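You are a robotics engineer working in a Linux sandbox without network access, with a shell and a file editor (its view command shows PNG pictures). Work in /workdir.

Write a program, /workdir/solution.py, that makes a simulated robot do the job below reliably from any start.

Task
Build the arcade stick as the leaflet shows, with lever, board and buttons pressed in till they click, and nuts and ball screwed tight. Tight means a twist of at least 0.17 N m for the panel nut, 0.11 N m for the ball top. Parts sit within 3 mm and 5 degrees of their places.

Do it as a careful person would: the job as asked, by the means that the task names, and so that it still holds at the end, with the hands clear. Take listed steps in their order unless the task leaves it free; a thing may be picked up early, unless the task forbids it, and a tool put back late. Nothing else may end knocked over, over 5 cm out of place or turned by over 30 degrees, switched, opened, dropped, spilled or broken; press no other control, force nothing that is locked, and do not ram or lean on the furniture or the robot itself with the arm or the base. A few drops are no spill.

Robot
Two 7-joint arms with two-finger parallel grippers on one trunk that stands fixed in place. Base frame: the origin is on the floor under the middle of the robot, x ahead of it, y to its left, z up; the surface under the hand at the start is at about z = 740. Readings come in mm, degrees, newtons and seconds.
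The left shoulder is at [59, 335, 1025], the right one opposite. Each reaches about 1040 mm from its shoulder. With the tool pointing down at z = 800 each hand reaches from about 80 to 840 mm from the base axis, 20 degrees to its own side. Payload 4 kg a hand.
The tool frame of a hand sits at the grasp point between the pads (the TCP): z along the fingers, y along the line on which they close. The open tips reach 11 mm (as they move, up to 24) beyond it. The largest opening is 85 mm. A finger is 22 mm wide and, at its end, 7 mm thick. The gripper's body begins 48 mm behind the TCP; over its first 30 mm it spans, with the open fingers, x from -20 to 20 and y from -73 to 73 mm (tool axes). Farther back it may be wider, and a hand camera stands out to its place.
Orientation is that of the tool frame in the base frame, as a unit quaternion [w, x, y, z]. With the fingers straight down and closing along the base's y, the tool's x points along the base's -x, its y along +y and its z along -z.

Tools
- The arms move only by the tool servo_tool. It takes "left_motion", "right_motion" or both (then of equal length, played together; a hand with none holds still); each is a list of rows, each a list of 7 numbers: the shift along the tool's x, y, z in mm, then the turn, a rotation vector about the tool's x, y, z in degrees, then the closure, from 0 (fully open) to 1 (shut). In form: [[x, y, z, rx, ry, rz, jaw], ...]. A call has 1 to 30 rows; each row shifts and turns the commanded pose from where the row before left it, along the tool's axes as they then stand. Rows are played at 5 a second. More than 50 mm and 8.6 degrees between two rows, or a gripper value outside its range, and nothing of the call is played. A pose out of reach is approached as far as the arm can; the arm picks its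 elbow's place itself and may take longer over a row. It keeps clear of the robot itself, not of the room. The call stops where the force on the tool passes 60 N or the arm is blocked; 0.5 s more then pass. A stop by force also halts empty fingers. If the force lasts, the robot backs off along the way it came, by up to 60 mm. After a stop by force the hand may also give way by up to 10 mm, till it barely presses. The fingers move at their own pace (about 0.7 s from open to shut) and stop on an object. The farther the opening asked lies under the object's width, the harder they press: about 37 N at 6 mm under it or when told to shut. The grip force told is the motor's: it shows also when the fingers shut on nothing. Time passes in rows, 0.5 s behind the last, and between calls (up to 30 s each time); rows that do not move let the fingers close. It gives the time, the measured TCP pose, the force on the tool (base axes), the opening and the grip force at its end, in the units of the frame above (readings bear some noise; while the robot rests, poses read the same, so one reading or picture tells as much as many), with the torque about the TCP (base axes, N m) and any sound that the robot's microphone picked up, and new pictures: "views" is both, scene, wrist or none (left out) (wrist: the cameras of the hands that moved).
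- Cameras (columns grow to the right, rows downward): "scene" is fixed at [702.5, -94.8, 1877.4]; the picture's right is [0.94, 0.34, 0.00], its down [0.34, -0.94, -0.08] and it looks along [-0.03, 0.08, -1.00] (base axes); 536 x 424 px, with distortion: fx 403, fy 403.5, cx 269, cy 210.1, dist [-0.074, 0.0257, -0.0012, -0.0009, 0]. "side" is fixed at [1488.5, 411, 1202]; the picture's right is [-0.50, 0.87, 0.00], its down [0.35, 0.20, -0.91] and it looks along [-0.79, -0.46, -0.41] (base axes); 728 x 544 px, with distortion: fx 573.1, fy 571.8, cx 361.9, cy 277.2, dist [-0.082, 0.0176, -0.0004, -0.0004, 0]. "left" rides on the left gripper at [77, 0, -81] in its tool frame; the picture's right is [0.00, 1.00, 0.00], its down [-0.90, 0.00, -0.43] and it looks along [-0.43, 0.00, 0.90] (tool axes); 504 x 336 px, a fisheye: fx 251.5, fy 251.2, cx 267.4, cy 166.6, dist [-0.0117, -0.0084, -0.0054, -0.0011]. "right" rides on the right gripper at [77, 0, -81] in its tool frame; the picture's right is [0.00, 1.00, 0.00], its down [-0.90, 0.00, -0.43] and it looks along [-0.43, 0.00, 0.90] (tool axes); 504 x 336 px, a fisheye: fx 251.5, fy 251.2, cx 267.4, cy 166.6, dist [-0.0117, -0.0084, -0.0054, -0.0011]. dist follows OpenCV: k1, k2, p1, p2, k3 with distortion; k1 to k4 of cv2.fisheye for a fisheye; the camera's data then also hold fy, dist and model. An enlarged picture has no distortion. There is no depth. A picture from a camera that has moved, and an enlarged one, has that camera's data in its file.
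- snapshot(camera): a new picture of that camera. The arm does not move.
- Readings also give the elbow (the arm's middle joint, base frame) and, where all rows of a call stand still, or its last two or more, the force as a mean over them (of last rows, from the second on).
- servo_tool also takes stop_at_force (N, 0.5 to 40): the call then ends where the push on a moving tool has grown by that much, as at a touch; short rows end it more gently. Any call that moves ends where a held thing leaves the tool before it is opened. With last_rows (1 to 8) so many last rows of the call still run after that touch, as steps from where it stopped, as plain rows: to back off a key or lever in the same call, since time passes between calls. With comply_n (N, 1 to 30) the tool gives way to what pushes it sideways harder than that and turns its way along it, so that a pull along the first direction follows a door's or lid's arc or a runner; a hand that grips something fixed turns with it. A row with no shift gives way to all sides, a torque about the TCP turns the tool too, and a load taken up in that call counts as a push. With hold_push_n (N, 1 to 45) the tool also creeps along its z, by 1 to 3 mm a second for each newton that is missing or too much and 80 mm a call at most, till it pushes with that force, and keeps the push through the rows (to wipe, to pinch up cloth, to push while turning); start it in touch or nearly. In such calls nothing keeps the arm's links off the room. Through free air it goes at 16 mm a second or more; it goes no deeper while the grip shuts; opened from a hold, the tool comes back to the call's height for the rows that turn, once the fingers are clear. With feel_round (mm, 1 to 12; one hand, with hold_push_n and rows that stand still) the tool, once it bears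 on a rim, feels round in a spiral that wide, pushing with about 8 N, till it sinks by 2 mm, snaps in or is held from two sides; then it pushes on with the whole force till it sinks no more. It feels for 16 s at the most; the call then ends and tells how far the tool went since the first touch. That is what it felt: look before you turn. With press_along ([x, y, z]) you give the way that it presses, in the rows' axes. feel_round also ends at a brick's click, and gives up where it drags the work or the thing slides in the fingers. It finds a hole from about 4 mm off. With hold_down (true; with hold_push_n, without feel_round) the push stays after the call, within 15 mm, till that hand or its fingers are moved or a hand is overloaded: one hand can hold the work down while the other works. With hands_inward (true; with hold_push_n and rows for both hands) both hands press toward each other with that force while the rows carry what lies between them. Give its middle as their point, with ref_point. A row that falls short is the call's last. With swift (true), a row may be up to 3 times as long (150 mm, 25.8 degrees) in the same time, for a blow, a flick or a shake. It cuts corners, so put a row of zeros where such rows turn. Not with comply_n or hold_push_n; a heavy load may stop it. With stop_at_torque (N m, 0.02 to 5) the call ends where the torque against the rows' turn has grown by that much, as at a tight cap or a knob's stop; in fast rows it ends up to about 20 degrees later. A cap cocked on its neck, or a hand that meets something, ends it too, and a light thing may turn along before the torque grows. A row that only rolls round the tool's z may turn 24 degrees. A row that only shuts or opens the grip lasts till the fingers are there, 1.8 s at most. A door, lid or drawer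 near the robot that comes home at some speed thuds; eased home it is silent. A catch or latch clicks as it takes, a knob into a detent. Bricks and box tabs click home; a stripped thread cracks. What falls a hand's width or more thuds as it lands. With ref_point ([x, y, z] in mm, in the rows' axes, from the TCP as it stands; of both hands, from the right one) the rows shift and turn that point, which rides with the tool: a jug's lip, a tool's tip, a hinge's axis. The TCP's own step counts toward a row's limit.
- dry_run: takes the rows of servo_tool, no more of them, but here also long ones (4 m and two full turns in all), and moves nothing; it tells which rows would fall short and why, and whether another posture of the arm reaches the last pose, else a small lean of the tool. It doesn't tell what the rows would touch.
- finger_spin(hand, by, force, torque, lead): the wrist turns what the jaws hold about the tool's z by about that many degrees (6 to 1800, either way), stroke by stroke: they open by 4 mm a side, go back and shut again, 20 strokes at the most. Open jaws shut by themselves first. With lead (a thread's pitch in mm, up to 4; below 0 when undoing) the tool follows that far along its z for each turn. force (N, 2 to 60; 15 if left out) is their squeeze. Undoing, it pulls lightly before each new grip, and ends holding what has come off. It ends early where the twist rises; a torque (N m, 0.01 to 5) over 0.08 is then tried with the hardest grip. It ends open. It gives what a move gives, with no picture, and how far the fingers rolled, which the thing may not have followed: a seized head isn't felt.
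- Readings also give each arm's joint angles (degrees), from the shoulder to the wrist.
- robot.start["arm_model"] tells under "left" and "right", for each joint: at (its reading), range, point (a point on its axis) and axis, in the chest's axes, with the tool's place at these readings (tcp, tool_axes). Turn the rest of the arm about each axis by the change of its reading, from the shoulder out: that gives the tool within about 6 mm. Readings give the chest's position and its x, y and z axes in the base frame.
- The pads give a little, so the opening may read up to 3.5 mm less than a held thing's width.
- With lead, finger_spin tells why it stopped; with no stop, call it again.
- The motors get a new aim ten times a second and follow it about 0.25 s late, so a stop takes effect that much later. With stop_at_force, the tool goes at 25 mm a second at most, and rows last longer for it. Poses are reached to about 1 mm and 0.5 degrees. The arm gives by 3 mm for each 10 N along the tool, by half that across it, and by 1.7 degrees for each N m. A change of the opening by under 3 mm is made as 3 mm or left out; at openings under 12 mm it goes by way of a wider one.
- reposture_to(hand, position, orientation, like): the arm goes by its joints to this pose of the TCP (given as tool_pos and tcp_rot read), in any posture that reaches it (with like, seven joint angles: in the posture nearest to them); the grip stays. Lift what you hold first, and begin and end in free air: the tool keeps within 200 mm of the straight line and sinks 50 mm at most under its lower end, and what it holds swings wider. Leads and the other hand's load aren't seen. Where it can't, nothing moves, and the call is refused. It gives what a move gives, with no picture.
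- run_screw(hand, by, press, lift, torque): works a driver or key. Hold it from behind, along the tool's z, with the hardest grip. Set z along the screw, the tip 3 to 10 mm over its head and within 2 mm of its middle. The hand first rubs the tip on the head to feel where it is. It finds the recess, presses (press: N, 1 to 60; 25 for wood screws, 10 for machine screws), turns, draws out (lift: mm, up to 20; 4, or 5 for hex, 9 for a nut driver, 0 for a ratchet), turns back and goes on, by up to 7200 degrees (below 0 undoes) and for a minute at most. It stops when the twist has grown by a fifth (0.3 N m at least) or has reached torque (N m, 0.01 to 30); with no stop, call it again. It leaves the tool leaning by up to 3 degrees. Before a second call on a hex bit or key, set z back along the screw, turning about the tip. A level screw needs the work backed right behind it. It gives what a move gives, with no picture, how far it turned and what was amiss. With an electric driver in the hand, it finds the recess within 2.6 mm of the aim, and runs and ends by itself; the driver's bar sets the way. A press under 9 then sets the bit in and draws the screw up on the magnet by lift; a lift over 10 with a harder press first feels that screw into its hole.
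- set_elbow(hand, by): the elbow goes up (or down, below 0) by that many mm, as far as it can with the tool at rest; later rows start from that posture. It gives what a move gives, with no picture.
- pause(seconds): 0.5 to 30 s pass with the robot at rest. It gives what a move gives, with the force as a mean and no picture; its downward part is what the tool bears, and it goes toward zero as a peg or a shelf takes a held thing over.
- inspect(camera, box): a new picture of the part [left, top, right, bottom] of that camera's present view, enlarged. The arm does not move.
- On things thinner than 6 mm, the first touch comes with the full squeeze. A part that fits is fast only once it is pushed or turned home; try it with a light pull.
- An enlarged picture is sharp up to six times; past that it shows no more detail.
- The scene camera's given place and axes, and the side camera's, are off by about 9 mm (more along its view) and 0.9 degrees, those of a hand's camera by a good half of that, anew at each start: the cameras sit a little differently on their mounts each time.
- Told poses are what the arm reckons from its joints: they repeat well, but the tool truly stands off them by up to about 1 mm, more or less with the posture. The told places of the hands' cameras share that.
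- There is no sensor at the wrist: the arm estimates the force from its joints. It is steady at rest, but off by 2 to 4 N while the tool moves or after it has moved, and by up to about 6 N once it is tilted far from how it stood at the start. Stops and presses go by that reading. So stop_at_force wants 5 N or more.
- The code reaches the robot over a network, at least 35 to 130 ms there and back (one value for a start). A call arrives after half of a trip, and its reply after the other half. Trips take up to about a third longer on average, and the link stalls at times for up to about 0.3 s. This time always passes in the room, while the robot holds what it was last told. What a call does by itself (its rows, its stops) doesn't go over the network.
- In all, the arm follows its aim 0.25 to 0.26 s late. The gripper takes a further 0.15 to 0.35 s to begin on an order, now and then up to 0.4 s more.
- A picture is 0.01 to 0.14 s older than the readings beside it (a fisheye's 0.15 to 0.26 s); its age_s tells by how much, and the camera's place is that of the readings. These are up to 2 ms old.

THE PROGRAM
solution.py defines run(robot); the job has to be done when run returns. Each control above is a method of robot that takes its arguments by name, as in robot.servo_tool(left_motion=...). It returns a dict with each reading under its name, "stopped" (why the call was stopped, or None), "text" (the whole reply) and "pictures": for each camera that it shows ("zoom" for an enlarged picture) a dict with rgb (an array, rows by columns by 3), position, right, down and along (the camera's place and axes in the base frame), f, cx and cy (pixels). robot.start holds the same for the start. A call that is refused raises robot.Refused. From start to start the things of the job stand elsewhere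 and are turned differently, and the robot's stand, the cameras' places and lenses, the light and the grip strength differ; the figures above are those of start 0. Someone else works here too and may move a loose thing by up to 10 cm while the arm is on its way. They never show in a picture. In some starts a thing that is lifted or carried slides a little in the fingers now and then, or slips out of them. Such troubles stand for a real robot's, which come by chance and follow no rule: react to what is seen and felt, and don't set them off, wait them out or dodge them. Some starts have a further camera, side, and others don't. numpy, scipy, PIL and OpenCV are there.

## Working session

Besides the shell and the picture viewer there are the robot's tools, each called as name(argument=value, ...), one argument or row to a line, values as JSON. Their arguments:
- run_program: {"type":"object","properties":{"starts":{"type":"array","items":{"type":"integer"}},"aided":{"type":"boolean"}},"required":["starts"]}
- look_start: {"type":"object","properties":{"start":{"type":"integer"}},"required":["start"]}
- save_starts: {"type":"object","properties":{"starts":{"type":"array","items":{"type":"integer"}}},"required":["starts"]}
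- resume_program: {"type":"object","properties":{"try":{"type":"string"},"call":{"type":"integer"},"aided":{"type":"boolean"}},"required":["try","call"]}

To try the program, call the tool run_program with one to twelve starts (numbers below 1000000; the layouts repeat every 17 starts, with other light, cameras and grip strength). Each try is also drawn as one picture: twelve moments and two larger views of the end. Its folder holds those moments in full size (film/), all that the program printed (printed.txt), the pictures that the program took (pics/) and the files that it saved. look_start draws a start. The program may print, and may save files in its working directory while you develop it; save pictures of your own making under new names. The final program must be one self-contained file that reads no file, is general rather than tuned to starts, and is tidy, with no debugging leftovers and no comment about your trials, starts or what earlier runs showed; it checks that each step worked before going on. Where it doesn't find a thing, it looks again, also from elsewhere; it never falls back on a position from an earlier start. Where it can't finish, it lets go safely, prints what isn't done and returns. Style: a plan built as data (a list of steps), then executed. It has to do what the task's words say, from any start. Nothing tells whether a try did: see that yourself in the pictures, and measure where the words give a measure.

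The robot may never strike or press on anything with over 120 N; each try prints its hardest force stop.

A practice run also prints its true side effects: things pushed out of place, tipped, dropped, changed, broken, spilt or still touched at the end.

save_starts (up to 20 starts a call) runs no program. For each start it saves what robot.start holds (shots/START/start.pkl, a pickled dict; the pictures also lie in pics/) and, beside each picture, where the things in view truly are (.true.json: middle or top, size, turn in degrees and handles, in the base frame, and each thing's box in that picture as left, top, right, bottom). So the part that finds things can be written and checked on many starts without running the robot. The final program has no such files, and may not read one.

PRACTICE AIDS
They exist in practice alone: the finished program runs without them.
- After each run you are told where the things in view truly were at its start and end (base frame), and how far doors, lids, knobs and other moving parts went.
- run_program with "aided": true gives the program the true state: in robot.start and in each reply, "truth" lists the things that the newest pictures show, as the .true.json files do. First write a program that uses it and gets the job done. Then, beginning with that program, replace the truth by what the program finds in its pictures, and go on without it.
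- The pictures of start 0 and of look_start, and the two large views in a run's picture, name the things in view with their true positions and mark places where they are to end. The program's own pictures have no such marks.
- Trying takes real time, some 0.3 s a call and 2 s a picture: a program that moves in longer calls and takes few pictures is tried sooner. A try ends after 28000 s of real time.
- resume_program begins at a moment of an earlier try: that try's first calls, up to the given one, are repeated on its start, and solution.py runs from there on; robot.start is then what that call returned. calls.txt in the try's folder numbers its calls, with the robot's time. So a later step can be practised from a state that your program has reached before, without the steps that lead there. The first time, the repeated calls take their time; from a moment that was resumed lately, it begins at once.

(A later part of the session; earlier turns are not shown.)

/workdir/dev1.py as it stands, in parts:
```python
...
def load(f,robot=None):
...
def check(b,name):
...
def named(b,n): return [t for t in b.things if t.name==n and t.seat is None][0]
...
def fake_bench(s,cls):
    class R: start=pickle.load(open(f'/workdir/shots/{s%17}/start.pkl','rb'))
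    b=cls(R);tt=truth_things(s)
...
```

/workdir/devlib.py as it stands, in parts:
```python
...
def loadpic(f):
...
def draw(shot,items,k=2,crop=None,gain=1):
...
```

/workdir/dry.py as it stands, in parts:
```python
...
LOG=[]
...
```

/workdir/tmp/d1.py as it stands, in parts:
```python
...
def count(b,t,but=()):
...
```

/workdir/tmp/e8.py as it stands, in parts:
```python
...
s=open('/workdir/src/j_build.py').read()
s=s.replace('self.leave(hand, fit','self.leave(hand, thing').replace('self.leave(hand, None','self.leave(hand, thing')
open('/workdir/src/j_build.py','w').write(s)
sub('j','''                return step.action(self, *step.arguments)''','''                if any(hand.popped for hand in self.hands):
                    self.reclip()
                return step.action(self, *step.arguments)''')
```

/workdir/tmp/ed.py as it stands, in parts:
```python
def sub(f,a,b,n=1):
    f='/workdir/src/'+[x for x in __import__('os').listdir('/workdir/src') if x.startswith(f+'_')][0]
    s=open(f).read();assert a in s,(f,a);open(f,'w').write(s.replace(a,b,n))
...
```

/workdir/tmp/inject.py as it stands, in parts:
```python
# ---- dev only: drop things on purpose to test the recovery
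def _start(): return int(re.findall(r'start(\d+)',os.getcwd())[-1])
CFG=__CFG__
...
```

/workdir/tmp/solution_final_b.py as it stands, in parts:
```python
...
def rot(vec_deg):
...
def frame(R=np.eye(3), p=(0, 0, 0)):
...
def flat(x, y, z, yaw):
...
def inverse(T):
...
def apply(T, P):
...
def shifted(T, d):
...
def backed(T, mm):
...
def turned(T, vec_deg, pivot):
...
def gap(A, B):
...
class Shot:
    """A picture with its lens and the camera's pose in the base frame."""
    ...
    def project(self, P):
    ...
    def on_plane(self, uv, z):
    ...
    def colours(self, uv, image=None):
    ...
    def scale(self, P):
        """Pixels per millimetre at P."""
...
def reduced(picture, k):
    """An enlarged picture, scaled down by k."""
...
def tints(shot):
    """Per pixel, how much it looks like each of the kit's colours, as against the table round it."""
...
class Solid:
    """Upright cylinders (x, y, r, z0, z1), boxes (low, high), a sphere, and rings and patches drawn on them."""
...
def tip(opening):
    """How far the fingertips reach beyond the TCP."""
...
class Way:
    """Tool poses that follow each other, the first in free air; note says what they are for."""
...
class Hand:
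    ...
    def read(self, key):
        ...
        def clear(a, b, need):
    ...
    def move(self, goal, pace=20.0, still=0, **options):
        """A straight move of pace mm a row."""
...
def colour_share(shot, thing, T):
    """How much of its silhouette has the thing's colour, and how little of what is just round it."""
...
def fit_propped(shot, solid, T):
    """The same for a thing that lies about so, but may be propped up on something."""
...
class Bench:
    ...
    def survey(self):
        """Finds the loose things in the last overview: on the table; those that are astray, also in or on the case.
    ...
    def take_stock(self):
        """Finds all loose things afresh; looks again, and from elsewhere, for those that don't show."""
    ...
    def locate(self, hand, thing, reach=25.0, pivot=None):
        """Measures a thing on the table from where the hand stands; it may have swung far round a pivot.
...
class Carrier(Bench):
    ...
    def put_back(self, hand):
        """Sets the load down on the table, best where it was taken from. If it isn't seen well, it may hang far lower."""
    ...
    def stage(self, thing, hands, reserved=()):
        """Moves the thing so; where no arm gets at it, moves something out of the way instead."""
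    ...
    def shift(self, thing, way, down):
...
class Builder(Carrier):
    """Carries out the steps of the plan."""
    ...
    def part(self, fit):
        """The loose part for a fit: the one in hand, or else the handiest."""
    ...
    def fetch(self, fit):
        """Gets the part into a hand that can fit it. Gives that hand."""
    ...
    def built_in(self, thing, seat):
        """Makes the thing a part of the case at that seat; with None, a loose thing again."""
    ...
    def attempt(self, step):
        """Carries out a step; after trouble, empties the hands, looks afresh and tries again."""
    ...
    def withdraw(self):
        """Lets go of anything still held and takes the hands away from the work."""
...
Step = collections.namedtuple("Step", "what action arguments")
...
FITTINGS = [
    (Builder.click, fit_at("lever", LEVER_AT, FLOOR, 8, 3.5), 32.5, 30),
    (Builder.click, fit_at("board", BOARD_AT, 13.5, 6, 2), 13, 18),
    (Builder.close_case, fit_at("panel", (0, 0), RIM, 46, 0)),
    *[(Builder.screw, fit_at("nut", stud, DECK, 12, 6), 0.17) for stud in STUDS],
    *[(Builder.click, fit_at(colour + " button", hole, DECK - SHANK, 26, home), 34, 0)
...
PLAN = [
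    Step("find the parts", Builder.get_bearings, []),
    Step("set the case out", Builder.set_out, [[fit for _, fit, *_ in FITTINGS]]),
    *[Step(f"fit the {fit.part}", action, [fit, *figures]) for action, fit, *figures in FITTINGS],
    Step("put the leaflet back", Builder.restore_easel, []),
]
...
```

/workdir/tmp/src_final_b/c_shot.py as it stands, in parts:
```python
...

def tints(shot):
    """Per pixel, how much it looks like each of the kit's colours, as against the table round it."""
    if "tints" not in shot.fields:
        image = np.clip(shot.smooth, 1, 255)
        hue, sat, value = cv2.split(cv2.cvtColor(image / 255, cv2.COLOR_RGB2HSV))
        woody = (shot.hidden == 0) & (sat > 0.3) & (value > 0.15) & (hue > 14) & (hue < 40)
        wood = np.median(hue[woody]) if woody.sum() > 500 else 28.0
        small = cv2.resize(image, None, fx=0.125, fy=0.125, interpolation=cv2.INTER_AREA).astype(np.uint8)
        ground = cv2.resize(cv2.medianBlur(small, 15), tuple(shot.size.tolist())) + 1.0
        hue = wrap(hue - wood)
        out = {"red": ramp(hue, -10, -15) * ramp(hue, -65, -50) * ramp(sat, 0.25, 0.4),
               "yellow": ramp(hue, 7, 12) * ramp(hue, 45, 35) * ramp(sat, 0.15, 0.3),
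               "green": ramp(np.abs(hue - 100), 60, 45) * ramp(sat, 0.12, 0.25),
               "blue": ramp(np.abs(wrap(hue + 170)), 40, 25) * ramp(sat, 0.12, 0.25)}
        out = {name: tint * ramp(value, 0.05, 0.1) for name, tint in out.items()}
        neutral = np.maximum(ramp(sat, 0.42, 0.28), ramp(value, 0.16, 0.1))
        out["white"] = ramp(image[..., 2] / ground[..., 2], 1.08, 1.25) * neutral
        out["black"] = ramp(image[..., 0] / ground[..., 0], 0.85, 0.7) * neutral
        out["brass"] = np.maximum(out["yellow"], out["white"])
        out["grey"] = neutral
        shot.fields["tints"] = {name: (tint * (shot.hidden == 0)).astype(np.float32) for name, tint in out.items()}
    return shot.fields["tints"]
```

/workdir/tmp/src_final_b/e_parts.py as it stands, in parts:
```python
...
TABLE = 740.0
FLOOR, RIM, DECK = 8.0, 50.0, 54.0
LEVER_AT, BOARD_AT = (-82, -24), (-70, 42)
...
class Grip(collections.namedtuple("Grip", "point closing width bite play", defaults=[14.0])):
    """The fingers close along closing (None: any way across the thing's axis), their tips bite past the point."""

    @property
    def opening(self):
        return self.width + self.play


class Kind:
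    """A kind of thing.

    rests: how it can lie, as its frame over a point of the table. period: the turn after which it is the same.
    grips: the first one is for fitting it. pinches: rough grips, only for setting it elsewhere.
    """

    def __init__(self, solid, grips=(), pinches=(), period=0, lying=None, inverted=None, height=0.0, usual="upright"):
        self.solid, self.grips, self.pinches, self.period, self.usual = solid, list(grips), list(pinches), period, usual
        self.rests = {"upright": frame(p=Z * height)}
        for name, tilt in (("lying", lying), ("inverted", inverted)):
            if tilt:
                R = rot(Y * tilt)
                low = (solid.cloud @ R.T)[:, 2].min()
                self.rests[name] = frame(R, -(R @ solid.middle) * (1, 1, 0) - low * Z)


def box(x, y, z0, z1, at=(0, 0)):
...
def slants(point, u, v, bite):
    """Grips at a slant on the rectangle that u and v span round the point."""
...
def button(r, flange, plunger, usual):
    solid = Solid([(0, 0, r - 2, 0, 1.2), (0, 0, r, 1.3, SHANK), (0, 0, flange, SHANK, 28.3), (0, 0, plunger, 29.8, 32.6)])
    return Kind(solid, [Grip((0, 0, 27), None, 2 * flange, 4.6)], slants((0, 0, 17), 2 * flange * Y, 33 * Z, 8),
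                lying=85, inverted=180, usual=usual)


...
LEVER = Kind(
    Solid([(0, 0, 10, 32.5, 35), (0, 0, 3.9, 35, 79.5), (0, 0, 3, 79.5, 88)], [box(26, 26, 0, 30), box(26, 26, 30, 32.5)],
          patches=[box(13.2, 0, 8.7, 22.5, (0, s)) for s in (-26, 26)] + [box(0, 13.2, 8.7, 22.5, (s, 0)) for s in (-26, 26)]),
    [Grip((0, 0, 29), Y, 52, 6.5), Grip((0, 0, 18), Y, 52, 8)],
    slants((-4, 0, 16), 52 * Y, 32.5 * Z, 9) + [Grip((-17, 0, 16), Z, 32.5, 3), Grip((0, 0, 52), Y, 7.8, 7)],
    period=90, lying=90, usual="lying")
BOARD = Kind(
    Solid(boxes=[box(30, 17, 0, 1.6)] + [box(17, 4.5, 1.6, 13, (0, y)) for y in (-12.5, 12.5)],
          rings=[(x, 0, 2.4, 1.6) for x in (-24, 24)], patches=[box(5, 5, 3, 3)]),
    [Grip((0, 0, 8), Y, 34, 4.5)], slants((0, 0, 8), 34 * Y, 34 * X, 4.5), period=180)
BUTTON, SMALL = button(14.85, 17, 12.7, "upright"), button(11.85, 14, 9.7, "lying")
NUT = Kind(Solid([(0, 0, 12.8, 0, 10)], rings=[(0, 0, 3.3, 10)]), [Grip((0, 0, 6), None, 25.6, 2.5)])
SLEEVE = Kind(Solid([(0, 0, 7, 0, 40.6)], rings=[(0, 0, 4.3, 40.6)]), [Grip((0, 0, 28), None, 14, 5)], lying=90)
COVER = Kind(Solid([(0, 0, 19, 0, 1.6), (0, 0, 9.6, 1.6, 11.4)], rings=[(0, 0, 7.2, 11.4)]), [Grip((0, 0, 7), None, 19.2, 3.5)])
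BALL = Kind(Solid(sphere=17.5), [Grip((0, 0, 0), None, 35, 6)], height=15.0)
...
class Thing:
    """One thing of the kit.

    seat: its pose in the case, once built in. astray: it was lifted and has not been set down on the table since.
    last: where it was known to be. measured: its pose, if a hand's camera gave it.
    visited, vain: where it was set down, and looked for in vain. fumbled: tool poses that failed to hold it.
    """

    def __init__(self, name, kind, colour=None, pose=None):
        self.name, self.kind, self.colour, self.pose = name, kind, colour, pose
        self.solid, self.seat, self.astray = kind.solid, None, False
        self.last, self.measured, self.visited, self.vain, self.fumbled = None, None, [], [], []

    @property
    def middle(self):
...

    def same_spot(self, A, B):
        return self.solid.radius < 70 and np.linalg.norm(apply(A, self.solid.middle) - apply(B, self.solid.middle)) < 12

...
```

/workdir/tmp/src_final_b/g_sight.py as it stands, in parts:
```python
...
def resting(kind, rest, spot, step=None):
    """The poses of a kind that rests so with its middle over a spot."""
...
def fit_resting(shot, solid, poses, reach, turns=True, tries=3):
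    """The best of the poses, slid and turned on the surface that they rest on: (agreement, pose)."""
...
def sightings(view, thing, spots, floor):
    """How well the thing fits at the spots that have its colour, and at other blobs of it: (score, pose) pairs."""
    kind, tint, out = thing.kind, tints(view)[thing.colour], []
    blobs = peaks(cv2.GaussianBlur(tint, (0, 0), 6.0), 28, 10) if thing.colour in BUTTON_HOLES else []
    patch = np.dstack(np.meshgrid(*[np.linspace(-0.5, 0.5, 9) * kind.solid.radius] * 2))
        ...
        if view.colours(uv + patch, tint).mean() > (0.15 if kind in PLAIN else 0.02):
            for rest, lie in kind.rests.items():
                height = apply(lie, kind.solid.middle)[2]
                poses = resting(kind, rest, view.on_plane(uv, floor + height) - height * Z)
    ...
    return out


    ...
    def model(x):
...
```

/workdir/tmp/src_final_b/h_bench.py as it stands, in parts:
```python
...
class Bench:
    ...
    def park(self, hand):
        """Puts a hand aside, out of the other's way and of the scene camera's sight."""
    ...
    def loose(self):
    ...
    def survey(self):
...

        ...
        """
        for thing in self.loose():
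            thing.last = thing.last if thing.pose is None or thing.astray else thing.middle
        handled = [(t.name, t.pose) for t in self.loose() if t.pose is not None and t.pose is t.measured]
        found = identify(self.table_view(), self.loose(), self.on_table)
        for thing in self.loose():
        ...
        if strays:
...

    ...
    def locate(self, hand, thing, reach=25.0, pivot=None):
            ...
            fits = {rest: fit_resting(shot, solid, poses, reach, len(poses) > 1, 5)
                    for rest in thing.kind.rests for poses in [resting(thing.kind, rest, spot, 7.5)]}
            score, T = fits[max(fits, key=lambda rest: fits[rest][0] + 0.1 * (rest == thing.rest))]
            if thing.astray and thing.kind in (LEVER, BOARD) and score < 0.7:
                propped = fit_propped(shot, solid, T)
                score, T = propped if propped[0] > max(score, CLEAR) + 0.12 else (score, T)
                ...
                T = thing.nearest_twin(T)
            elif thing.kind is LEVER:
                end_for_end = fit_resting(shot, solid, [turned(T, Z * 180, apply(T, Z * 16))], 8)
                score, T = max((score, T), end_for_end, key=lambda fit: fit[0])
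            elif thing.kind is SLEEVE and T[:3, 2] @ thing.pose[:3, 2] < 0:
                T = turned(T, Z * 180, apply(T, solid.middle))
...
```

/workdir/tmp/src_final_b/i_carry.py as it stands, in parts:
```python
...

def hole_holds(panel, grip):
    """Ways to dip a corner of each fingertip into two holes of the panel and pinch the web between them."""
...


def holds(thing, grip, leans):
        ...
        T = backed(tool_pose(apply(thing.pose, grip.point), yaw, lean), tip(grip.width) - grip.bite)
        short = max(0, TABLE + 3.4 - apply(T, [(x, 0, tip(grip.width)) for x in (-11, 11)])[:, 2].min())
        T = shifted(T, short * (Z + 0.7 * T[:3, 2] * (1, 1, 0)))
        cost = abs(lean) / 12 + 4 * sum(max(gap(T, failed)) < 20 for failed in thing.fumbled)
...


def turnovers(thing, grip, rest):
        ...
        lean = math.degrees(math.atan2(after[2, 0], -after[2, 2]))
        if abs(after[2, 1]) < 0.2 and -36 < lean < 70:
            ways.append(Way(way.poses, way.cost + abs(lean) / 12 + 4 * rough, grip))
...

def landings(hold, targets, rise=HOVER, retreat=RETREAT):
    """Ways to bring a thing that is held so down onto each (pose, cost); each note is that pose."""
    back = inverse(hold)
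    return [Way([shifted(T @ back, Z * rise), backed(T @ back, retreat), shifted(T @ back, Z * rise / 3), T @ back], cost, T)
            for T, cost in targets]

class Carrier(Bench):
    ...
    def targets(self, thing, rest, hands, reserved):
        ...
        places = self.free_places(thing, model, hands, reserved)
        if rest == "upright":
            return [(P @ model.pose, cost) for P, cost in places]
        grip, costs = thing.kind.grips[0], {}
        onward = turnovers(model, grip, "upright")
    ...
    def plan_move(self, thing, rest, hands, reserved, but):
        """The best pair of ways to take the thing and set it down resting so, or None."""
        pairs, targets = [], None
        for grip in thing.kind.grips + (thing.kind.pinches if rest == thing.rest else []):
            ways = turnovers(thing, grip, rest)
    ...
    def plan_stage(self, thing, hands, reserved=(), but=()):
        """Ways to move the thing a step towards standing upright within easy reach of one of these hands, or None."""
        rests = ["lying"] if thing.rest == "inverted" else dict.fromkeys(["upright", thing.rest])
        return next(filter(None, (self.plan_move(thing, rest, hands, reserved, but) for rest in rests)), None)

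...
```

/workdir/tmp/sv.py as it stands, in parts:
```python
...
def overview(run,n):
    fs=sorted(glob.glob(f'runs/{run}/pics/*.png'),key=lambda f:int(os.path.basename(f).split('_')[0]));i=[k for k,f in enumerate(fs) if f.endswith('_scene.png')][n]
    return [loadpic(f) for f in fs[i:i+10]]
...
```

```bash
cd /workdir && cat tmp/ed.py; diff -r src tmp/src_final_b && cat > tmp/e14.py <<'EOF'
def sub(f, a, b):
    p='/workdir/src/'+f; s=open(p).read(); assert s.count(a)==1,(f,a,s.count(a)); open(p,'w').write(s.replace(a,b))
E='e_parts.py'
sub(E,'''    grips: the first one is for fitting it. pinches: rough grips, only for setting it elsewhere.
    """

    def __init__(self, solid, grips=(), pinches=(), period=0, lying=None, inverted=None, height=0.0, usual="upright"):
        self.solid, self.grips, self.pinches, self.period, self.usual = solid, list(grips), list(pinches), period, usual
        self.rests = {"upright": frame(p=Z * height)}
        for name, tilt in (("lying", lying), ("inverted", inverted)):
            if tilt:
                R = rot(Y * tilt)
''','''    grips: the first one is for fitting it. pinches: rough grips, only for setting it elsewhere.
    rim: a grip by its edge, only for turning it right side up.
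    """

    def __init__(self, solid, grips=(), pinches=(), rim=None, period=0, lying=None, inverted=None, height=0.0, usual="upright"):
        self.solid, self.period, self.usual = solid, period, usual
        self.grips, self.pinches, self.rim = list(grips), list(pinches), rim
        self.rests = {"upright": frame(p=Z * height)}
        for name, tilt in (("lying", lying), ("inverted", inverted)):
            if tilt is not None:
                R = rot(tilt)
''')
sub(E,'lying=85, inverted=180, usual=usual','lying=85 * Y, inverted=180 * Y, usual=usual')
sub(E,'period=90, lying=90, usual','period=90, lying=90 * Y, usual')
sub(E,'''rings=[(x, 0, 2.4, 1.6) for x in (-24, 24)], patches=[box(5, 5, 3, 3)]),
    [Grip((0, 0, 8), Y, 34, 4.5)], slants((0, 0, 8), 34 * Y, 34 * X, 4.5), period=180)''',
'''rings=[(x, 0, 2.4, z) for x in (-24, 24) for z in (0, 1.6)], patches=[box(5, 5, 3, 3)]),
    [Grip((0, 0, 8), Y, 34, 4.5)], slants((0, 0, 8), 34 * Y, 34 * X, 4.5), Grip((0, 0, 4), X, 60, 3),
    period=180, lying=90 * X, inverted=180 * X)''')
sub(E,'''NUT = Kind(Solid([(0, 0, 12.8, 0, 10)], rings=[(0, 0, 3.3, 10)]), [Grip((0, 0, 6), None, 25.6, 2.5)])''',
'''NUT = Kind(Solid([(0, 0, 12.8, 0, 10)], rings=[(0, 0, 3.3, z) for z in (0, 10)]),
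           [Grip((0, 0, 6), None, 25.6, 2.5)], lying=90 * Y)''')
sub(E,'None, 14, 5)], lying=90)','None, 14, 5)], lying=90 * Y)')
sub(E,'''COVER = Kind(Solid([(0, 0, 19, 0, 1.6), (0, 0, 9.6, 1.6, 11.4)], rings=[(0, 0, 7.2, 11.4)]), [Grip((0, 0, 7), None, 19.2, 3.5)])''',
'''# The dust cover can't stay on its edge: let go of at this slant, it settles right side up.
COVER = Kind(Solid([(0, 0, 19, 0, 1.6), (0, 0, 9.6, 1.6, 11.4)], rings=[(0, 0, 7.2, z) for z in (0, 11.4)]),
             [Grip((0, 0, 7), None, 19.2, 3.5)], rim=Grip((0, 0, 0.8), None, 38, 6), lying=72 * Y, inverted=180 * Y)''')
sub(E,'''    last: where it was known to be. measured: its pose, if a hand's camera gave it.
''','''    tumbled: one of its kind has fallen. last: where it was known to be. measured: its pose, if a hand's camera gave it.
''')
sub(E,'self.solid, self.seat, self.astray = kind.solid, None, False','self.solid, self.seat, self.astray, self.tumbled = kind.solid, None, False, False')
sub(E,'''    def same_spot(self, A, B):''','''    @property
    def rests(self):
        """How it may lie: a squat thing lies right side up, unless it has tumbled."""
        squat = np.ptp(self.solid.cloud[:, 2]) < self.solid.radius
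        return ["upright"] if squat and not self.tumbled else list(self.kind.rests)

    @property
    def grips(self):
        return [self.kind.rim] if self.kind.rim and self.rest != "upright" else self.kind.grips

    def same_spot(self, A, B):''')
sub('g_sight.py','''            for rest, lie in kind.rests.items():
                height = apply(lie, kind.solid.middle)[2]''','''            for rest in thing.rests:
                height = apply(kind.rests[rest], kind.solid.middle)[2]''')
H='h_bench.py'
sub(H,'''or thing.astray else thing.middle
''','''or thing.astray else thing.middle
            thing.tumbled |= any(t.astray and t.kind is thing.kind for t in self.loose())
''')
sub(H,'for rest in thing.kind.rests for poses','for rest in thing.rests for poses')
sub(H,'''            elif thing.kind is LEVER:
                end_for_end = fit_resting(shot, solid, [turned(T, Z * 180, apply(T, Z * 16))], 8)''',
'''            elif thing.kind in (LEVER, BOARD):
                body = apply(T, Z * solid.boxes[..., 2].max() / 2)
                end_for_end = fit_resting(shot, solid, [turned(T, Z * 180, body)], 8)''')
sub(H,'elif thing.kind is SLEEVE and','elif thing.kind in (SLEEVE, NUT) and')
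I='i_carry.py'
sub(I,'''def hole_holds(panel, grip):''','''def shortfall(T, opening, room):
    """By how much the tool must rise for its fingertips to keep that much room over the table."""
    return max(0, TABLE + room - apply(T, [(x, 0, tip(opening)) for x in (-11, 11)])[:, 2].min())


def hole_holds(panel, grip):''')
sub(I,'''        short = max(0, TABLE + 3.4 - apply(T, [(x, 0, tip(grip.width)) for x in (-11, 11)])[:, 2].min())
        T = shifted(T, short * (Z + 0.7 * T[:3, 2] * (1, 1, 0)))''','''        T = shifted(T, shortfall(T, grip.width, 3.4) * (Z + 0.7 * T[:3, 2] * (1, 1, 0)))''')
sub(I,'and -36 < lean < 70:','and -36 - 10 * (grip is thing.kind.rim) < lean < 70:')
sub(I,'''    back = inverse(hold)
    return [Way([shifted(T @ back, Z * rise), backed(T @ back, retreat), shifted(T @ back, Z * rise / 3), T @ back], cost, T)
            for T, cost in targets]''','''    back, ways = inverse(hold), []
    for pose, cost in targets:
        T = shifted(pose @ back, Z * shortfall(pose @ back, 0, 1.5))
        ways.append(Way([shifted(T, Z * rise), backed(T, retreat), shifted(T, Z * rise / 3), T], cost, pose))
    return ways''')
sub(I,'''        if rest == "upright":
            return [(P @ model.pose, cost) for P, cost in places]
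        grip, costs = thing.kind.grips[0], {}''','''        if rest != "lying":
            return [(P @ model.pose, cost) for P, cost in places]
        grip, costs = model.grips[0], {}''')
sub(I,'for grip in thing.kind.grips + (thing.kind.pinches if rest == thing.rest else []):','for grip in thing.grips + thing.kind.pinches * (rest == thing.rest != "inverted"):')
sub(I,'''        rests = ["lying"] if thing.rest == "inverted" else dict.fromkeys(["upright", thing.rest])
        return next(filter(None, (self.plan_move(thing, rest, hands, reserved, but) for rest in rests)), None)''',
'''        step = thing.kind.period or 90
        for _ in range(0, 360, step) if thing.rest == "inverted" else []:
            thing.pose = thing.pose @ flat(0, 0, 0, step)
            plan = self.plan_move(thing, "lying", hands, reserved, but)
            if plan:
                return plan
        rests = dict.fromkeys(["upright", thing.rest])
        return next(filter(None, (self.plan_move(thing, rest, hands, reserved, but) for rest in rests)), None)''')
sub(E,'''        return [self.kind.rim] if self.kind.rim and self.rest != "upright" else self.kind.grips''',
'''        return ([self.kind.rim] if self.kind.rim and self.rest != "upright" else []) + self.kind.grips''')
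EOF
python3 tmp/e14.py && cat > tmp/dflip.py <<'EOF'
import sys
args=sys.argv[1]
exec(open('/workdir/dry.py').read().split("if __name__")[0])
def flip(s):
    LOG.clear();b=fake_bench(s,Dry);b.robot.Refused=Refused;out=f'{s}'
    for h in b.hands: h.bench=b
    for h in b.hands: h.move(shifted(h.aim,Z*max(0,1070-h.pose[2,3])));b.park(h)
    b.attempt(PLAN[1]);b.attempt(PLAN[2]);rng=np.random.default_rng(s)
    for name,rest,i in (('board','inverted',3),('nut','lying',5),('dust cover','inverted',18)):
        LOG.clear();t0=time.process_time()
        for t in [t for t in b.things if t.name==name]:
            spot=(*t.middle[:2],TABLE)
            if name=='board' and s%3==0: spot=apply(b.case.pose,(*BOARD_AT,FLOOR)) if s%2 else apply(b.case.pose,(30,0,FLOOR))
            P=resting(t.kind,rest,spot);t.pose=P[rng.integers(len(P))]
            if name=='board' and s%6==3: t.pose=max(P,key=lambda T:abs(T[:3,0]@b.case.pose[:3,0]))
        try:
            h=b.fetch(PLAN[i].arguments[0]);r='ok';t=h.load;h.load=None;t.pose=None
        except Exception as e:
            r='FAIL '+str(e)
            for h in b.hands: h.load=None
        out+=f' | {name} {r} cpu{time.process_time()-t0:.0f} '+' '.join(l.split()[1][:3] for l in LOG if l.startswith('stage'))+''.join(' !'+l[:60] for l in dict.fromkeys(LOG) if l.startswith('WARN'))
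    return out
import multiprocessing as mp
with mp.get_context('fork').Pool(2) as p:
    for r in p.imap_unordered(flip,eval(args)): print(r,flush=True)
EOF
timeout 560 python3 tmp/dflip.py 'range(17)'
```

```text
def sub(f,a,b,n=1):
    f='/workdir/src/'+[x for x in __import__('os').listdir('/workdir/src') if x.startswith(f+'_')][0]
    s=open(f).read();assert a in s,(f,a);open(f,'w').write(s.replace(a,b,n))
def cut(f,a,b,new):
    f='/workdir/src/'+[x for x in __import__('os').listdir('/workdir/src') if x.startswith(f+'_')][0]
    s=open(f).read();i=s.index(a);j=s.index(b,i) if b else len(s);open(f,'w').write(s[:i]+new+s[j:])
0 | board ok cpu2 boa boa boa | nut ok cpu1 nut | dust cover ok cpu3 dus dus
1 | board ok cpu2 boa boa | nut ok cpu3 nut nut nut | dust cover ok cpu3 dus dus
2 | board ok cpu3 boa boa boa | nut ok cpu1 nut | dust cover ok cpu2 dus dus
3 | board FAIL no arm can get at the board cpu0  | nut ok cpu1 nut | dust cover ok cpu6 dus dus dus dus dus dus dus dus
4 | board ok cpu1 boa boa | nut ok cpu1 nut | dust cover ok cpu3 dus dus
5 | board ok cpu1 boa boa | nut ok cpu1 nut | dust cover ok cpu3 dus dus dus dus
6 | board ok cpu1 boa boa | nut ok cpu1 nut | dust cover ok cpu5 dus dus dus dus dus dus dus
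7 | board ok cpu2 boa boa boa | nut ok cpu1 nut | dust cover ok cpu3 dus dus
8 | board ok cpu1 boa boa | nut ok cpu1 nut | dust cover ok cpu6 dus dus dus dus dus dus dus dus
9 | board FAIL no arm can get at the board cpu0  | nut ok cpu1 nut | dust cover ok cpu2 dus dus
10 | board FAIL no arm can get at the board cpu0  | nut ok cpu1 nut | dust cover ok cpu2 dus dus
11 | board ok cpu2 boa boa boa | nut ok cpu1 nut | dust cover ok cpu4 dus dus dus dus
12 | board ok cpu1 boa boa | nut ok cpu1 nut | dust cover ok cpu3 dus dus dus
13 | board ok cpu2 boa boa boa | nut ok cpu1 nut | dust cover ok cpu3 dus dus
14 | board ok cpu3 boa boa boa | nut ok cpu1 nut nut | dust cover ok cpu2 dus dus
15 | board ok cpu2 boa boa boa | nut ok cpu1 nut | dust cover ok cpu2 dus dus
16 | board ok cpu1 boa boa | nut ok cpu2 nut nut | dust cover ok cpu5 dus dus dus dus dus dus
```

```bash
cd /workdir && cat > tmp/e15.py <<'EOF'
exec(open('/workdir/tmp/e14.py').read().split("E='e_parts.py'")[0])
E,I='e_parts.py','i_carry.py'
sub(E,'rim: a grip by its edge, only for turning it right side up.','rims: grips by its edges, for when it is not right side up.')
sub(E,'rim=None, period','rims=(), period')
sub(E,'self.grips, self.pinches, self.rim = list(grips), list(pinches), rim','self.grips, self.pinches, self.rims = list(grips), list(pinches), list(rims)')
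sub(E,'''34 * X, 4.5), Grip((0, 0, 4), X, 60, 3),
    period=180''','''34 * X, 4.5),
    [Grip((0, 0, 4), X, 60, 3), Grip((0, 0, 4), Y, 34, 4.5)], period=180''')
sub(E,'rim=Grip((0, 0, 0.8), None, 38, 6)','rims=[Grip((0, 0, 0.8), None, 38, 6)]')
sub(E,'return ([self.kind.rim] if self.kind.rim and self.rest != "upright" else []) + self.kind.grips','return self.kind.rims if self.kind.rims and self.rest != "upright" else self.kind.grips')
sub(I,'(grip is thing.kind.rim)','(thing.kind is COVER)')
sub(I,'thing.kind.pinches * (rest == thing.rest != "inverted")','(thing.kind.pinches if rest == thing.rest else [])')
EOF
python3 tmp/e15.py && timeout 560 python3 tmp/dflip.py '[3,9,10,15,8,6]'
cat > tmp/t149.py <<'EOF'
exec(open('/workdir/dev1.py').read())
P='/workdir/runs/071_start149/pics/'
class H:
    def __init__(s,f): s.f=f
    def look(s,Pt=None,half=0):
        pic=loadpic(P+s.f);sh=Shot(pic);return Shot(reduced(pic,min(1.0,3.0/sh.scale(Pt))))
b=fake_bench(149,Builder);b.case.pose=flat(607,142,740,-141);b.built_in(named(b,'lever'),FITTINGS[0][1].seat)
t=named(b,'board');t.tumbled=t.astray=True
for f in ('242_zoom','270_zoom','311_zoom','355_zoom'):
  for r in ('upright','inverted','lying'):
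    sh=Shot(loadpic(P+f));p=sh.on_plane(sh.size/2,748 if f[:3]!='355' else 757);t.pose=resting(BOARD,r,(*p[:2],740))[0]
    try: s,T=b.locate(H(f),t);print(f,r,round(s,2),t.rest)
    except Trouble as e: print(f,r,e)
b.overview=[loadpic(P+'360_scene')]+[loadpic(P+f'{i}_zoom') for i in range(361,370)]
t.pose=None;t.vain=[];b.survey();print(t.pose is not None and (t.rest,t.middle))
b.overview=[loadpic(P+'256_scene')]+[loadpic(P+f'{i}_zoom') for i in range(257,266)]
t.pose=None;b.survey();print(t.pose is not None and (t.rest,t.middle))
EOF
python3 tmp/t149.py | grep -v '^##'
```

```text
9 | board ok cpu2 boa boa boa | nut ok cpu1 nut | dust cover ok cpu2 dus dus
3 | board ok cpu2 boa boa boa | nut ok cpu1 nut | dust cover ok cpu5 dus dus dus dus dus dus dus dus
10 | board FAIL no arm can get at the board cpu0  | nut ok cpu1 nut | dust cover ok cpu2 dus dus
15 | board ok cpu2 boa boa boa | nut ok cpu1 nut | dust cover ok cpu2 dus dus
8 | board ok cpu1 boa boa | nut ok cpu1 nut | dust cover ok cpu5 dus dus dus dus dus dus dus dus
6 | board ok cpu1 boa boa | nut ok cpu1 nut | dust cover ok cpu4 dus dus dus dus dus dus dus
242_zoom upright 0.82 upright
242_zoom inverted 0.82 upright
242_zoom lying 0.82 upright
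270_zoom upright 0.87 inverted
270_zoom inverted 0.87 inverted
270_zoom lying 0.88 inverted
311_zoom upright 0.88 inverted
311_zoom inverted 0.88 inverted
311_zoom lying 0.88 inverted
355_zoom upright 0.82 inverted
355_zoom inverted 0.82 inverted
355_zoom lying 0.82 inverted
False
('upright', array([ 486.99, -129.15,  746.5 ]))
```

```bash
cd /workdir && cat > tmp/t149b.py <<'EOF'
exec(open('/workdir/dev1.py').read())
P='/workdir/runs/071_start149/pics/'
b=fake_bench(149,Builder);b.case.pose=flat(607,142,740,-141);b.built_in(named(b,'lever'),FITTINGS[0][1].seat)
t=named(b,'board');t.tumbled=t.astray=True
b.overview=[loadpic(P+'360_scene')]+[loadpic(P+f'{i}_zoom') for i in range(361,370)]
_s=sightings
def sightings(view,thing,spots,floor):
    o=_s(view,thing,spots,floor)
    if thing is t:
        print(floor,[(round(s,2),apply(T,t.solid.middle).round().tolist(),round(T[2,2])) for s,T in sorted(o,key=lambda x:-x[0])[:4]])
        if floor>740:
            p=apply(b.case.pose,(*BOARD_AT,8));uv=view.project(p);print('near spot',np.linalg.norm(np.array(spots)-uv,axis=1).min())
            s,T=fit_resting(view,t.solid,resting(BOARD,'inverted',p),20);print(s,colour_share(view,t,T),view.colours(uv[None],view.smooth))
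            a=draw(view,[(t.solid,T)],500,(p,90));r=view.rgb.copy();view.rgb=r*(view.hidden==0)[...,None];c=draw(view,[],500,(p,90))
            view.rgb=np.dstack([tints(view)['green']*255]*3);d=draw(view,[],500,(p,90));view.rgb=r
            cv2.imwrite('tmp/m.png',np.hstack([a,c,d]))
    return o
t.pose=None;t.vain=[];b.survey();print(t.pose is not None and (t.rest,t.middle))
EOF
python3 tmp/t149b.py | grep -v '^##'
```

```text
740.0 [(0.3, [392.0, 33.0, 746.0], 1), (0.3, [392.0, 33.0, 746.0], 1), (0.3, [392.0, 33.0, 746.0], 1), (0.3, [392.0, 33.0, 746.0], 1)]
748.0 [(0.13, [650.0, 143.0, 754.0], -1), (0.13, [649.0, 141.0, 754.0], 1), (0.13, [649.0, 141.0, 754.0], 1), (0.13, [649.0, 141.0, 754.0], 1)]
near spot 10.758310205125772
0.7552957289856254 0.22471676766872406 [[201.42 218.81 189.59]]
False
```

View /workdir/tmp/m.png

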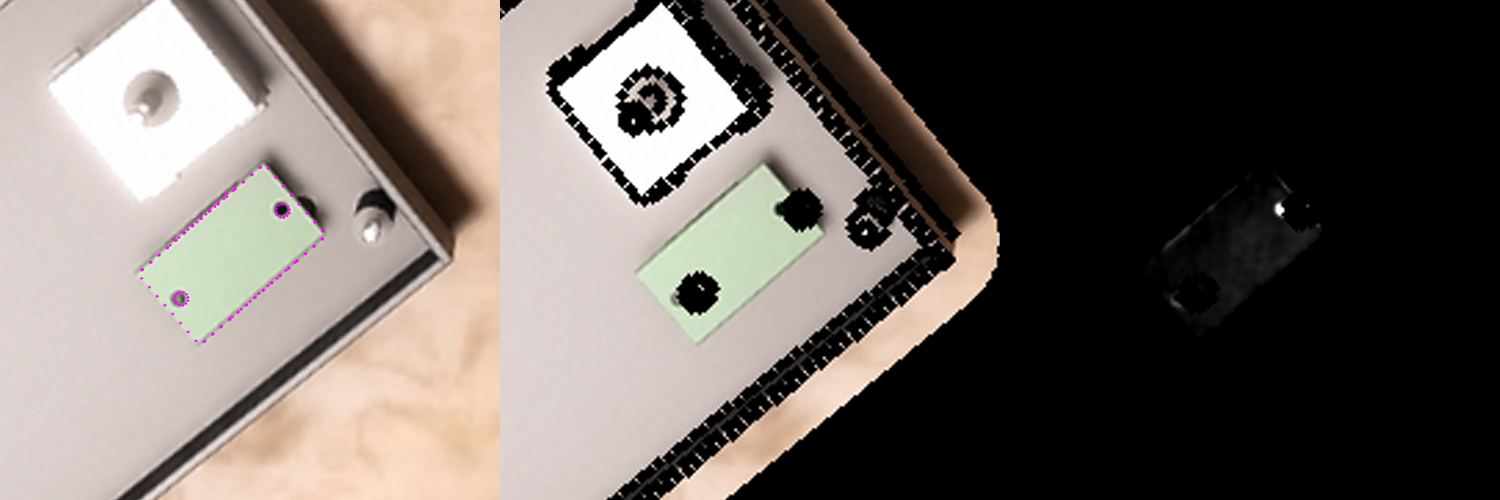

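```bash
cd /workdir && sed -i 's/60, 45) \* ramp(sat, 0.12, 0.25)/60, 45) * ramp(sat, 0.08, 0.22)/' src/c_shot.py && python3 tmp/t149b.py | grep -v '^##' | tail -2; cat > tmp/cmpsv.py <<'EOF'
exec(open('/workdir/dev1.py').read())
import inspect,multiprocessing as mp
def trace(*a,**k): pass
src=open('/workdir/src/c_shot.py').read();i=src.index('def tints');j=src.index('return shot.fields["tints"]')+28
NEW=src[i:j];OLD=NEW.replace('0.08, 0.22','0.12, 0.25')
def one(d):
    s=int(d.split('start')[-1]);fs=sorted(glob.glob(d+'/pics/*.png'),key=lambda f:int(os.path.basename(f).split('_')[0]))
    k=[i for i,f in enumerate(fs[:-9]) if 'scene' in f and all('zoom' in g for g in fs[i+1:i+10])][0]
    res=[]
    for code,tum in ((OLD,0),(NEW,0),(NEW,1)):
        exec(code,globals())
        class R: start=pickle.load(open(f'/workdir/shots/{s%17}/start.pkl','rb'))
        b=Builder(R);b.overview=[loadpic(f) for f in fs[k:k+10]]
        for t in b.things: t.tumbled=bool(tum)
        b.survey();res.append([(t.name,t.middle,t.rest) if t.pose is not None else (t.name,np.zeros(3),'none') for t in b.things])
    diff=lambda A,B:[(n,m.round().tolist(),r) for n,m,r in B if not any(n==q and r==u and np.linalg.norm(m-p)<6 for q,p,u in A)]
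    return s,diff(res[1],res[0]),diff(res[0],res[1]),'tumbled:',diff(res[1],res[2])
with mp.get_context('fork').Pool(2) as p:
    for r in p.imap_unordered(one,sorted(glob.glob('/workdir/runs/07[01]_*')+glob.glob('/workdir/runs/06[34]_*'))): print(*r,flush=True)
EOF
timeout 570 python3 tmp/cmpsv.py
```

```text
0.7552957289856254 1.0 [[201.42 218.81 189.59]]
('upright', array([648.76, 141.08, 754.5 ]))
121 [] [] tumbled: []
122 [] [] tumbled: []
123 [] [] tumbled: []
124 [] [] tumbled: []
125 [] [] tumbled: []
126 [] [] tumbled: []
130 [] [] tumbled: []
131 [] [] tumbled: []
134 [] [] tumbled: []
135 [] [] tumbled: []
136 [] [] tumbled: []
137 [] [] tumbled: []
138 [] [] tumbled: []
139 [] [] tumbled: []
140 [] [] tumbled: []
141 [] [] tumbled: []
143 [] [] tumbled: []
142 [] [] tumbled: []
Still running in the background as job /tmp/bash_jobs.1000/c6de4679767b (pid 13139).
```

```bash
cd /workdir && cat > tmp/cmploc.py <<'EOF'
exec(open('/workdir/dev1.py').read())
import multiprocessing as mp
jobs=[]
for f in sorted(glob.glob('/workdir/runs/05[4-9]_*/log.txt')+glob.glob('/workdir/runs/06*/log.txt')):
    for m in re.finditer(r'## locate (board|nut|dust cover) .* (v\d+)',open(f).read()): jobs.append((os.path.dirname(f),m[1],m[2]))
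class U(pickle.Unpickler):
    def persistent_load(s,k): return eval(k,globals())
    def find_class(s,m,n): return globals()[n] if n in('Shot','Solid') else super().find_class(m,n)
def one(j):
    d,n,v=j
    try: shot,items=U(open(f'{d}/{v}.pkl','rb')).load()
    except Exception as e: return n,None,str(e)
    kind={'board':BOARD,'nut':NUT,'dust cover':COVER}[n];spot=(*apply(items[0][1],kind.solid.middle)[:2],TABLE)
    sc=[fit_resting(shot,kind.solid,p,25,len(p)>1,5)[0] for r in kind.rests for p in [resting(kind,r,spot,7.5)]]
    return n,round(sc[0]-max(sc[1:]),2),f'{d[-12:]}/{v} {np.round(sc,2)}'
with mp.get_context('fork').Pool(2) as p: R=p.map(one,jobs)
for n in ('board','nut','dust cover'):
    x=sorted((r[1],r[2]) for r in R if r[0]==n and r[1] is not None);print(n,len(x),np.median([a for a,_ in x]),x[:4])
print([r for r in R if r[1] is None][:2])
EOF
timeout 570 python3 tmp/cmploc.py
```

```text
board 74 0.25 [(-0.21, '068_start126/v025 [0.27 0.34 0.48]'), (-0.19, '067_start121/v022 [0.48 0.34 0.67]'), (-0.12, '068_start126/v024 [0.34 0.46 0.35]'), (0.15, '054_start109/v011 [0.87 0.47 0.72]')]
nut 53 0.52 [(-0.03, '067_start125/v031 [0.5  0.54]'), (0.38, '062_start132/v025 [0.77 0.39]'), (0.43, '054_start115/v024 [0.78 0.35]'), (0.44, '069_start126/v001 [0.79 0.35]')]
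dust cover 28 0.22 [(-0.14, '065_start124/v108 [0.37 0.51 0.39]'), (0.14, '054_start109/v085 [0.75 0.36 0.61]'), (0.16, '054_start108/v092 [0.79 0.33 0.63]'), (0.16, '062_start127/v085 [0.74 0.39 0.58]')]
[]
```

```bash
cd /workdir && python3 mont.py tmp/m.png 5 310 runs/068_start126/v024.jpg runs/068_start126/v025.jpg runs/067_start121/v022.jpg runs/067_start125/v031.jpg runs/065_start124/v108.jpg; grep -h -E "v02[45]" runs/068_start126/log.txt; grep -h v022 runs/067_start121/log.txt; grep -h v031 runs/067_start125/log.txt; grep -h -A12 v108 runs/065_start124/log.txt | grep '##'
```

```text
## locate board 0.85 [-1.39 1.08 8.1 ] 23.10 v024
## locate board 0.62 [-0.47 -0.08 -1.13] 1.05 v025
## locate board 0.86 [-1.6 -1.65 0. ] 0.06 v022
## locate nut 0.92 [-0.48 -1.6  0. ] 0.00 v031
## locate dust cover 0.86 [-3.23 0.38 0. ] 0.00 v108
## took dust cover 18.40 19.20
## locate case 0.80 [-1.7 -0.05 2.49] 0.56 v109
```

View /workdir/tmp/m.png

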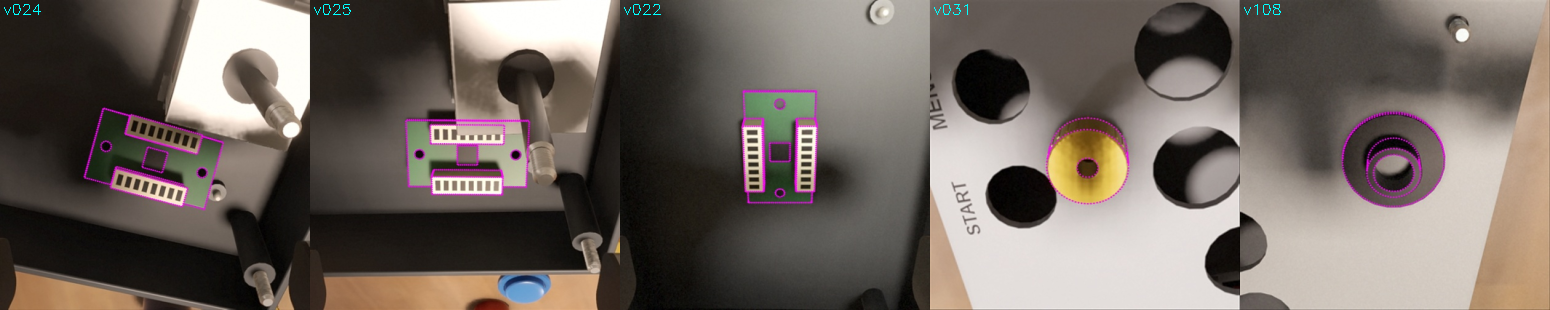

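```bash
cd /workdir && cat > tmp/e16.py <<'EOF'
exec(open('/workdir/tmp/e14.py').read().split("E='e_parts.py'")[0])
sub('h_bench.py','propped = fit_propped(shot, solid, T)','propped = max((fit_propped(shot, solid, start) for _, start in fits.values()), key=lambda fit: fit[0])')
EOF
python3 tmp/e16.py; cat > tmp/cmploc2.py <<'EOF'
exec(open('/workdir/tmp/cmploc.py').read().split('def one')[0])
def trace(*a,**k): pass
jobs=[('068_start126','board','v024',748),('068_start126','board','v025',748),('067_start121','board','v022',748),('067_start125','nut','v031',794),('065_start124','dust cover','v108',794)]
for d in ('069_start121','069_start126'):
    for m in re.finditer(r'## locate (lever) .* (v\d+)',open(f'/workdir/runs/{d}/log.txt').read()):
        T=U(open(f'/workdir/runs/{d}/{m[2]}.pkl','rb')).load()[1][0][1]
        if apply(T,LEVER.solid.cloud)[:,2].min()>743: jobs.append((d,'lever',m[2],748))
def one(j):
    d,n,v,z=j;shot,items=U(open(f'/workdir/runs/{d}/{v}.pkl','rb')).load();t0=time.process_time()
    class H: look=staticmethod(lambda *a:shot)
    b=fake_bench(1,Builder);b.on_case=lambda P:True;b.case_top=lambda:z;t=named(b,n);t.astray=t.tumbled=True;t.pose=items[0][1]
    s,T=b.locate(H,t);return j,round(s,2),t.rest,np.round(gap(T,items[0][1]),1),round(time.process_time()-t0)
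with mp.get_context('fork').Pool(2) as p:
    for r in p.map(one,jobs): print(*r)
EOF
timeout 570 python3 tmp/cmploc2.py
```

```text
('068_start126', 'board', 'v024', 748) 0.85 upright [0. 0.] 8
('068_start126', 'board', 'v025', 748) 0.62 upright [0. 0.] 8
('067_start121', 'board', 'v022', 748) 0.86 upright [0. 0.] 1
('067_start125', 'nut', 'v031', 794) 0.92 upright [0. 0.] 0
('065_start124', 'dust cover', 'v108', 794) 0.86 upright [0. 0.] 0
('069_start121', 'lever', 'v013', 748) 0.8 upright [0. 0.] 1
('069_start126', 'lever', 'v008', 748) 0.71 upright [0. 0.] 7
('069_start126', 'lever', 'v009', 748) 0.77 upright [2.5 4.8] 5
('069_start126', 'lever', 'v012', 748) 0.72 upright [0. 0.] 5
('069_start126', 'lever', 'v013', 748) 0.81 upright [0. 0.] 8
```

```bash
cd /workdir && cat > tmp/inject2.py <<'EOF'

# ---- dev only: lay things the wrong way up on purpose
def _start(): return int(re.findall(r'start(\d+)',os.getcwd())[-1])
def _flip(b,fit):
    for _ in range(6):
        t=b.part(fit);grip=t.kind.grips[0];rests=t.kind.rests
        k=Kind(t.solid,lying=(90 if t.kind is NUT else 91)*Y);t.kind.rests=dict(rests,odd=k.rests['lying'])
        plan=b.plan_move(t,'odd',b.hands,(),());t.kind.rests=rests
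        if not plan: b.stage(t,b.hands);continue
        b.shift(t,*plan)
        if t.rest!='upright':
            trace('FLIPPED',t.name);t.last,t.pose,t.astray=t.middle,None,True;b.take_stock();return
def _back(b,fit):
    h=b.fetch(fit);trace('FETCHED',fit.part,h.width);b.put_back(h)
_run0=_run
def _run(robot):
    if _start()==149: return _run0(robot)
    b=Builder(robot);globals()['TRIES']=5
    F=lambda i:PLAN[i].arguments[:1]
    for st in PLAN[:3]+[Step('flip board',_flip,F(3)),PLAN[3],Step('flip cover',_flip,F(18)),Step('fetch cover',_back,F(18)),
                        Step('flip nut',_flip,F(5)),Step('flip nut',_flip,F(5)),Step('fetch nut',_back,F(5))]:
        try: b.attempt(st);check(b,st.what.replace(' ','_'));print('done',st.what)
        except Defeat as e: print('DEFEAT',st.what,e);b.withdraw()
    b.withdraw()
EOF
python3 build.py dev && cat tmp/inject2.py >> solution.py && python3 -c "
exec(open('solution.py').read());print([s.what for s in PLAN][18])"
```

```text
2404 lines
fit the dust cover
```

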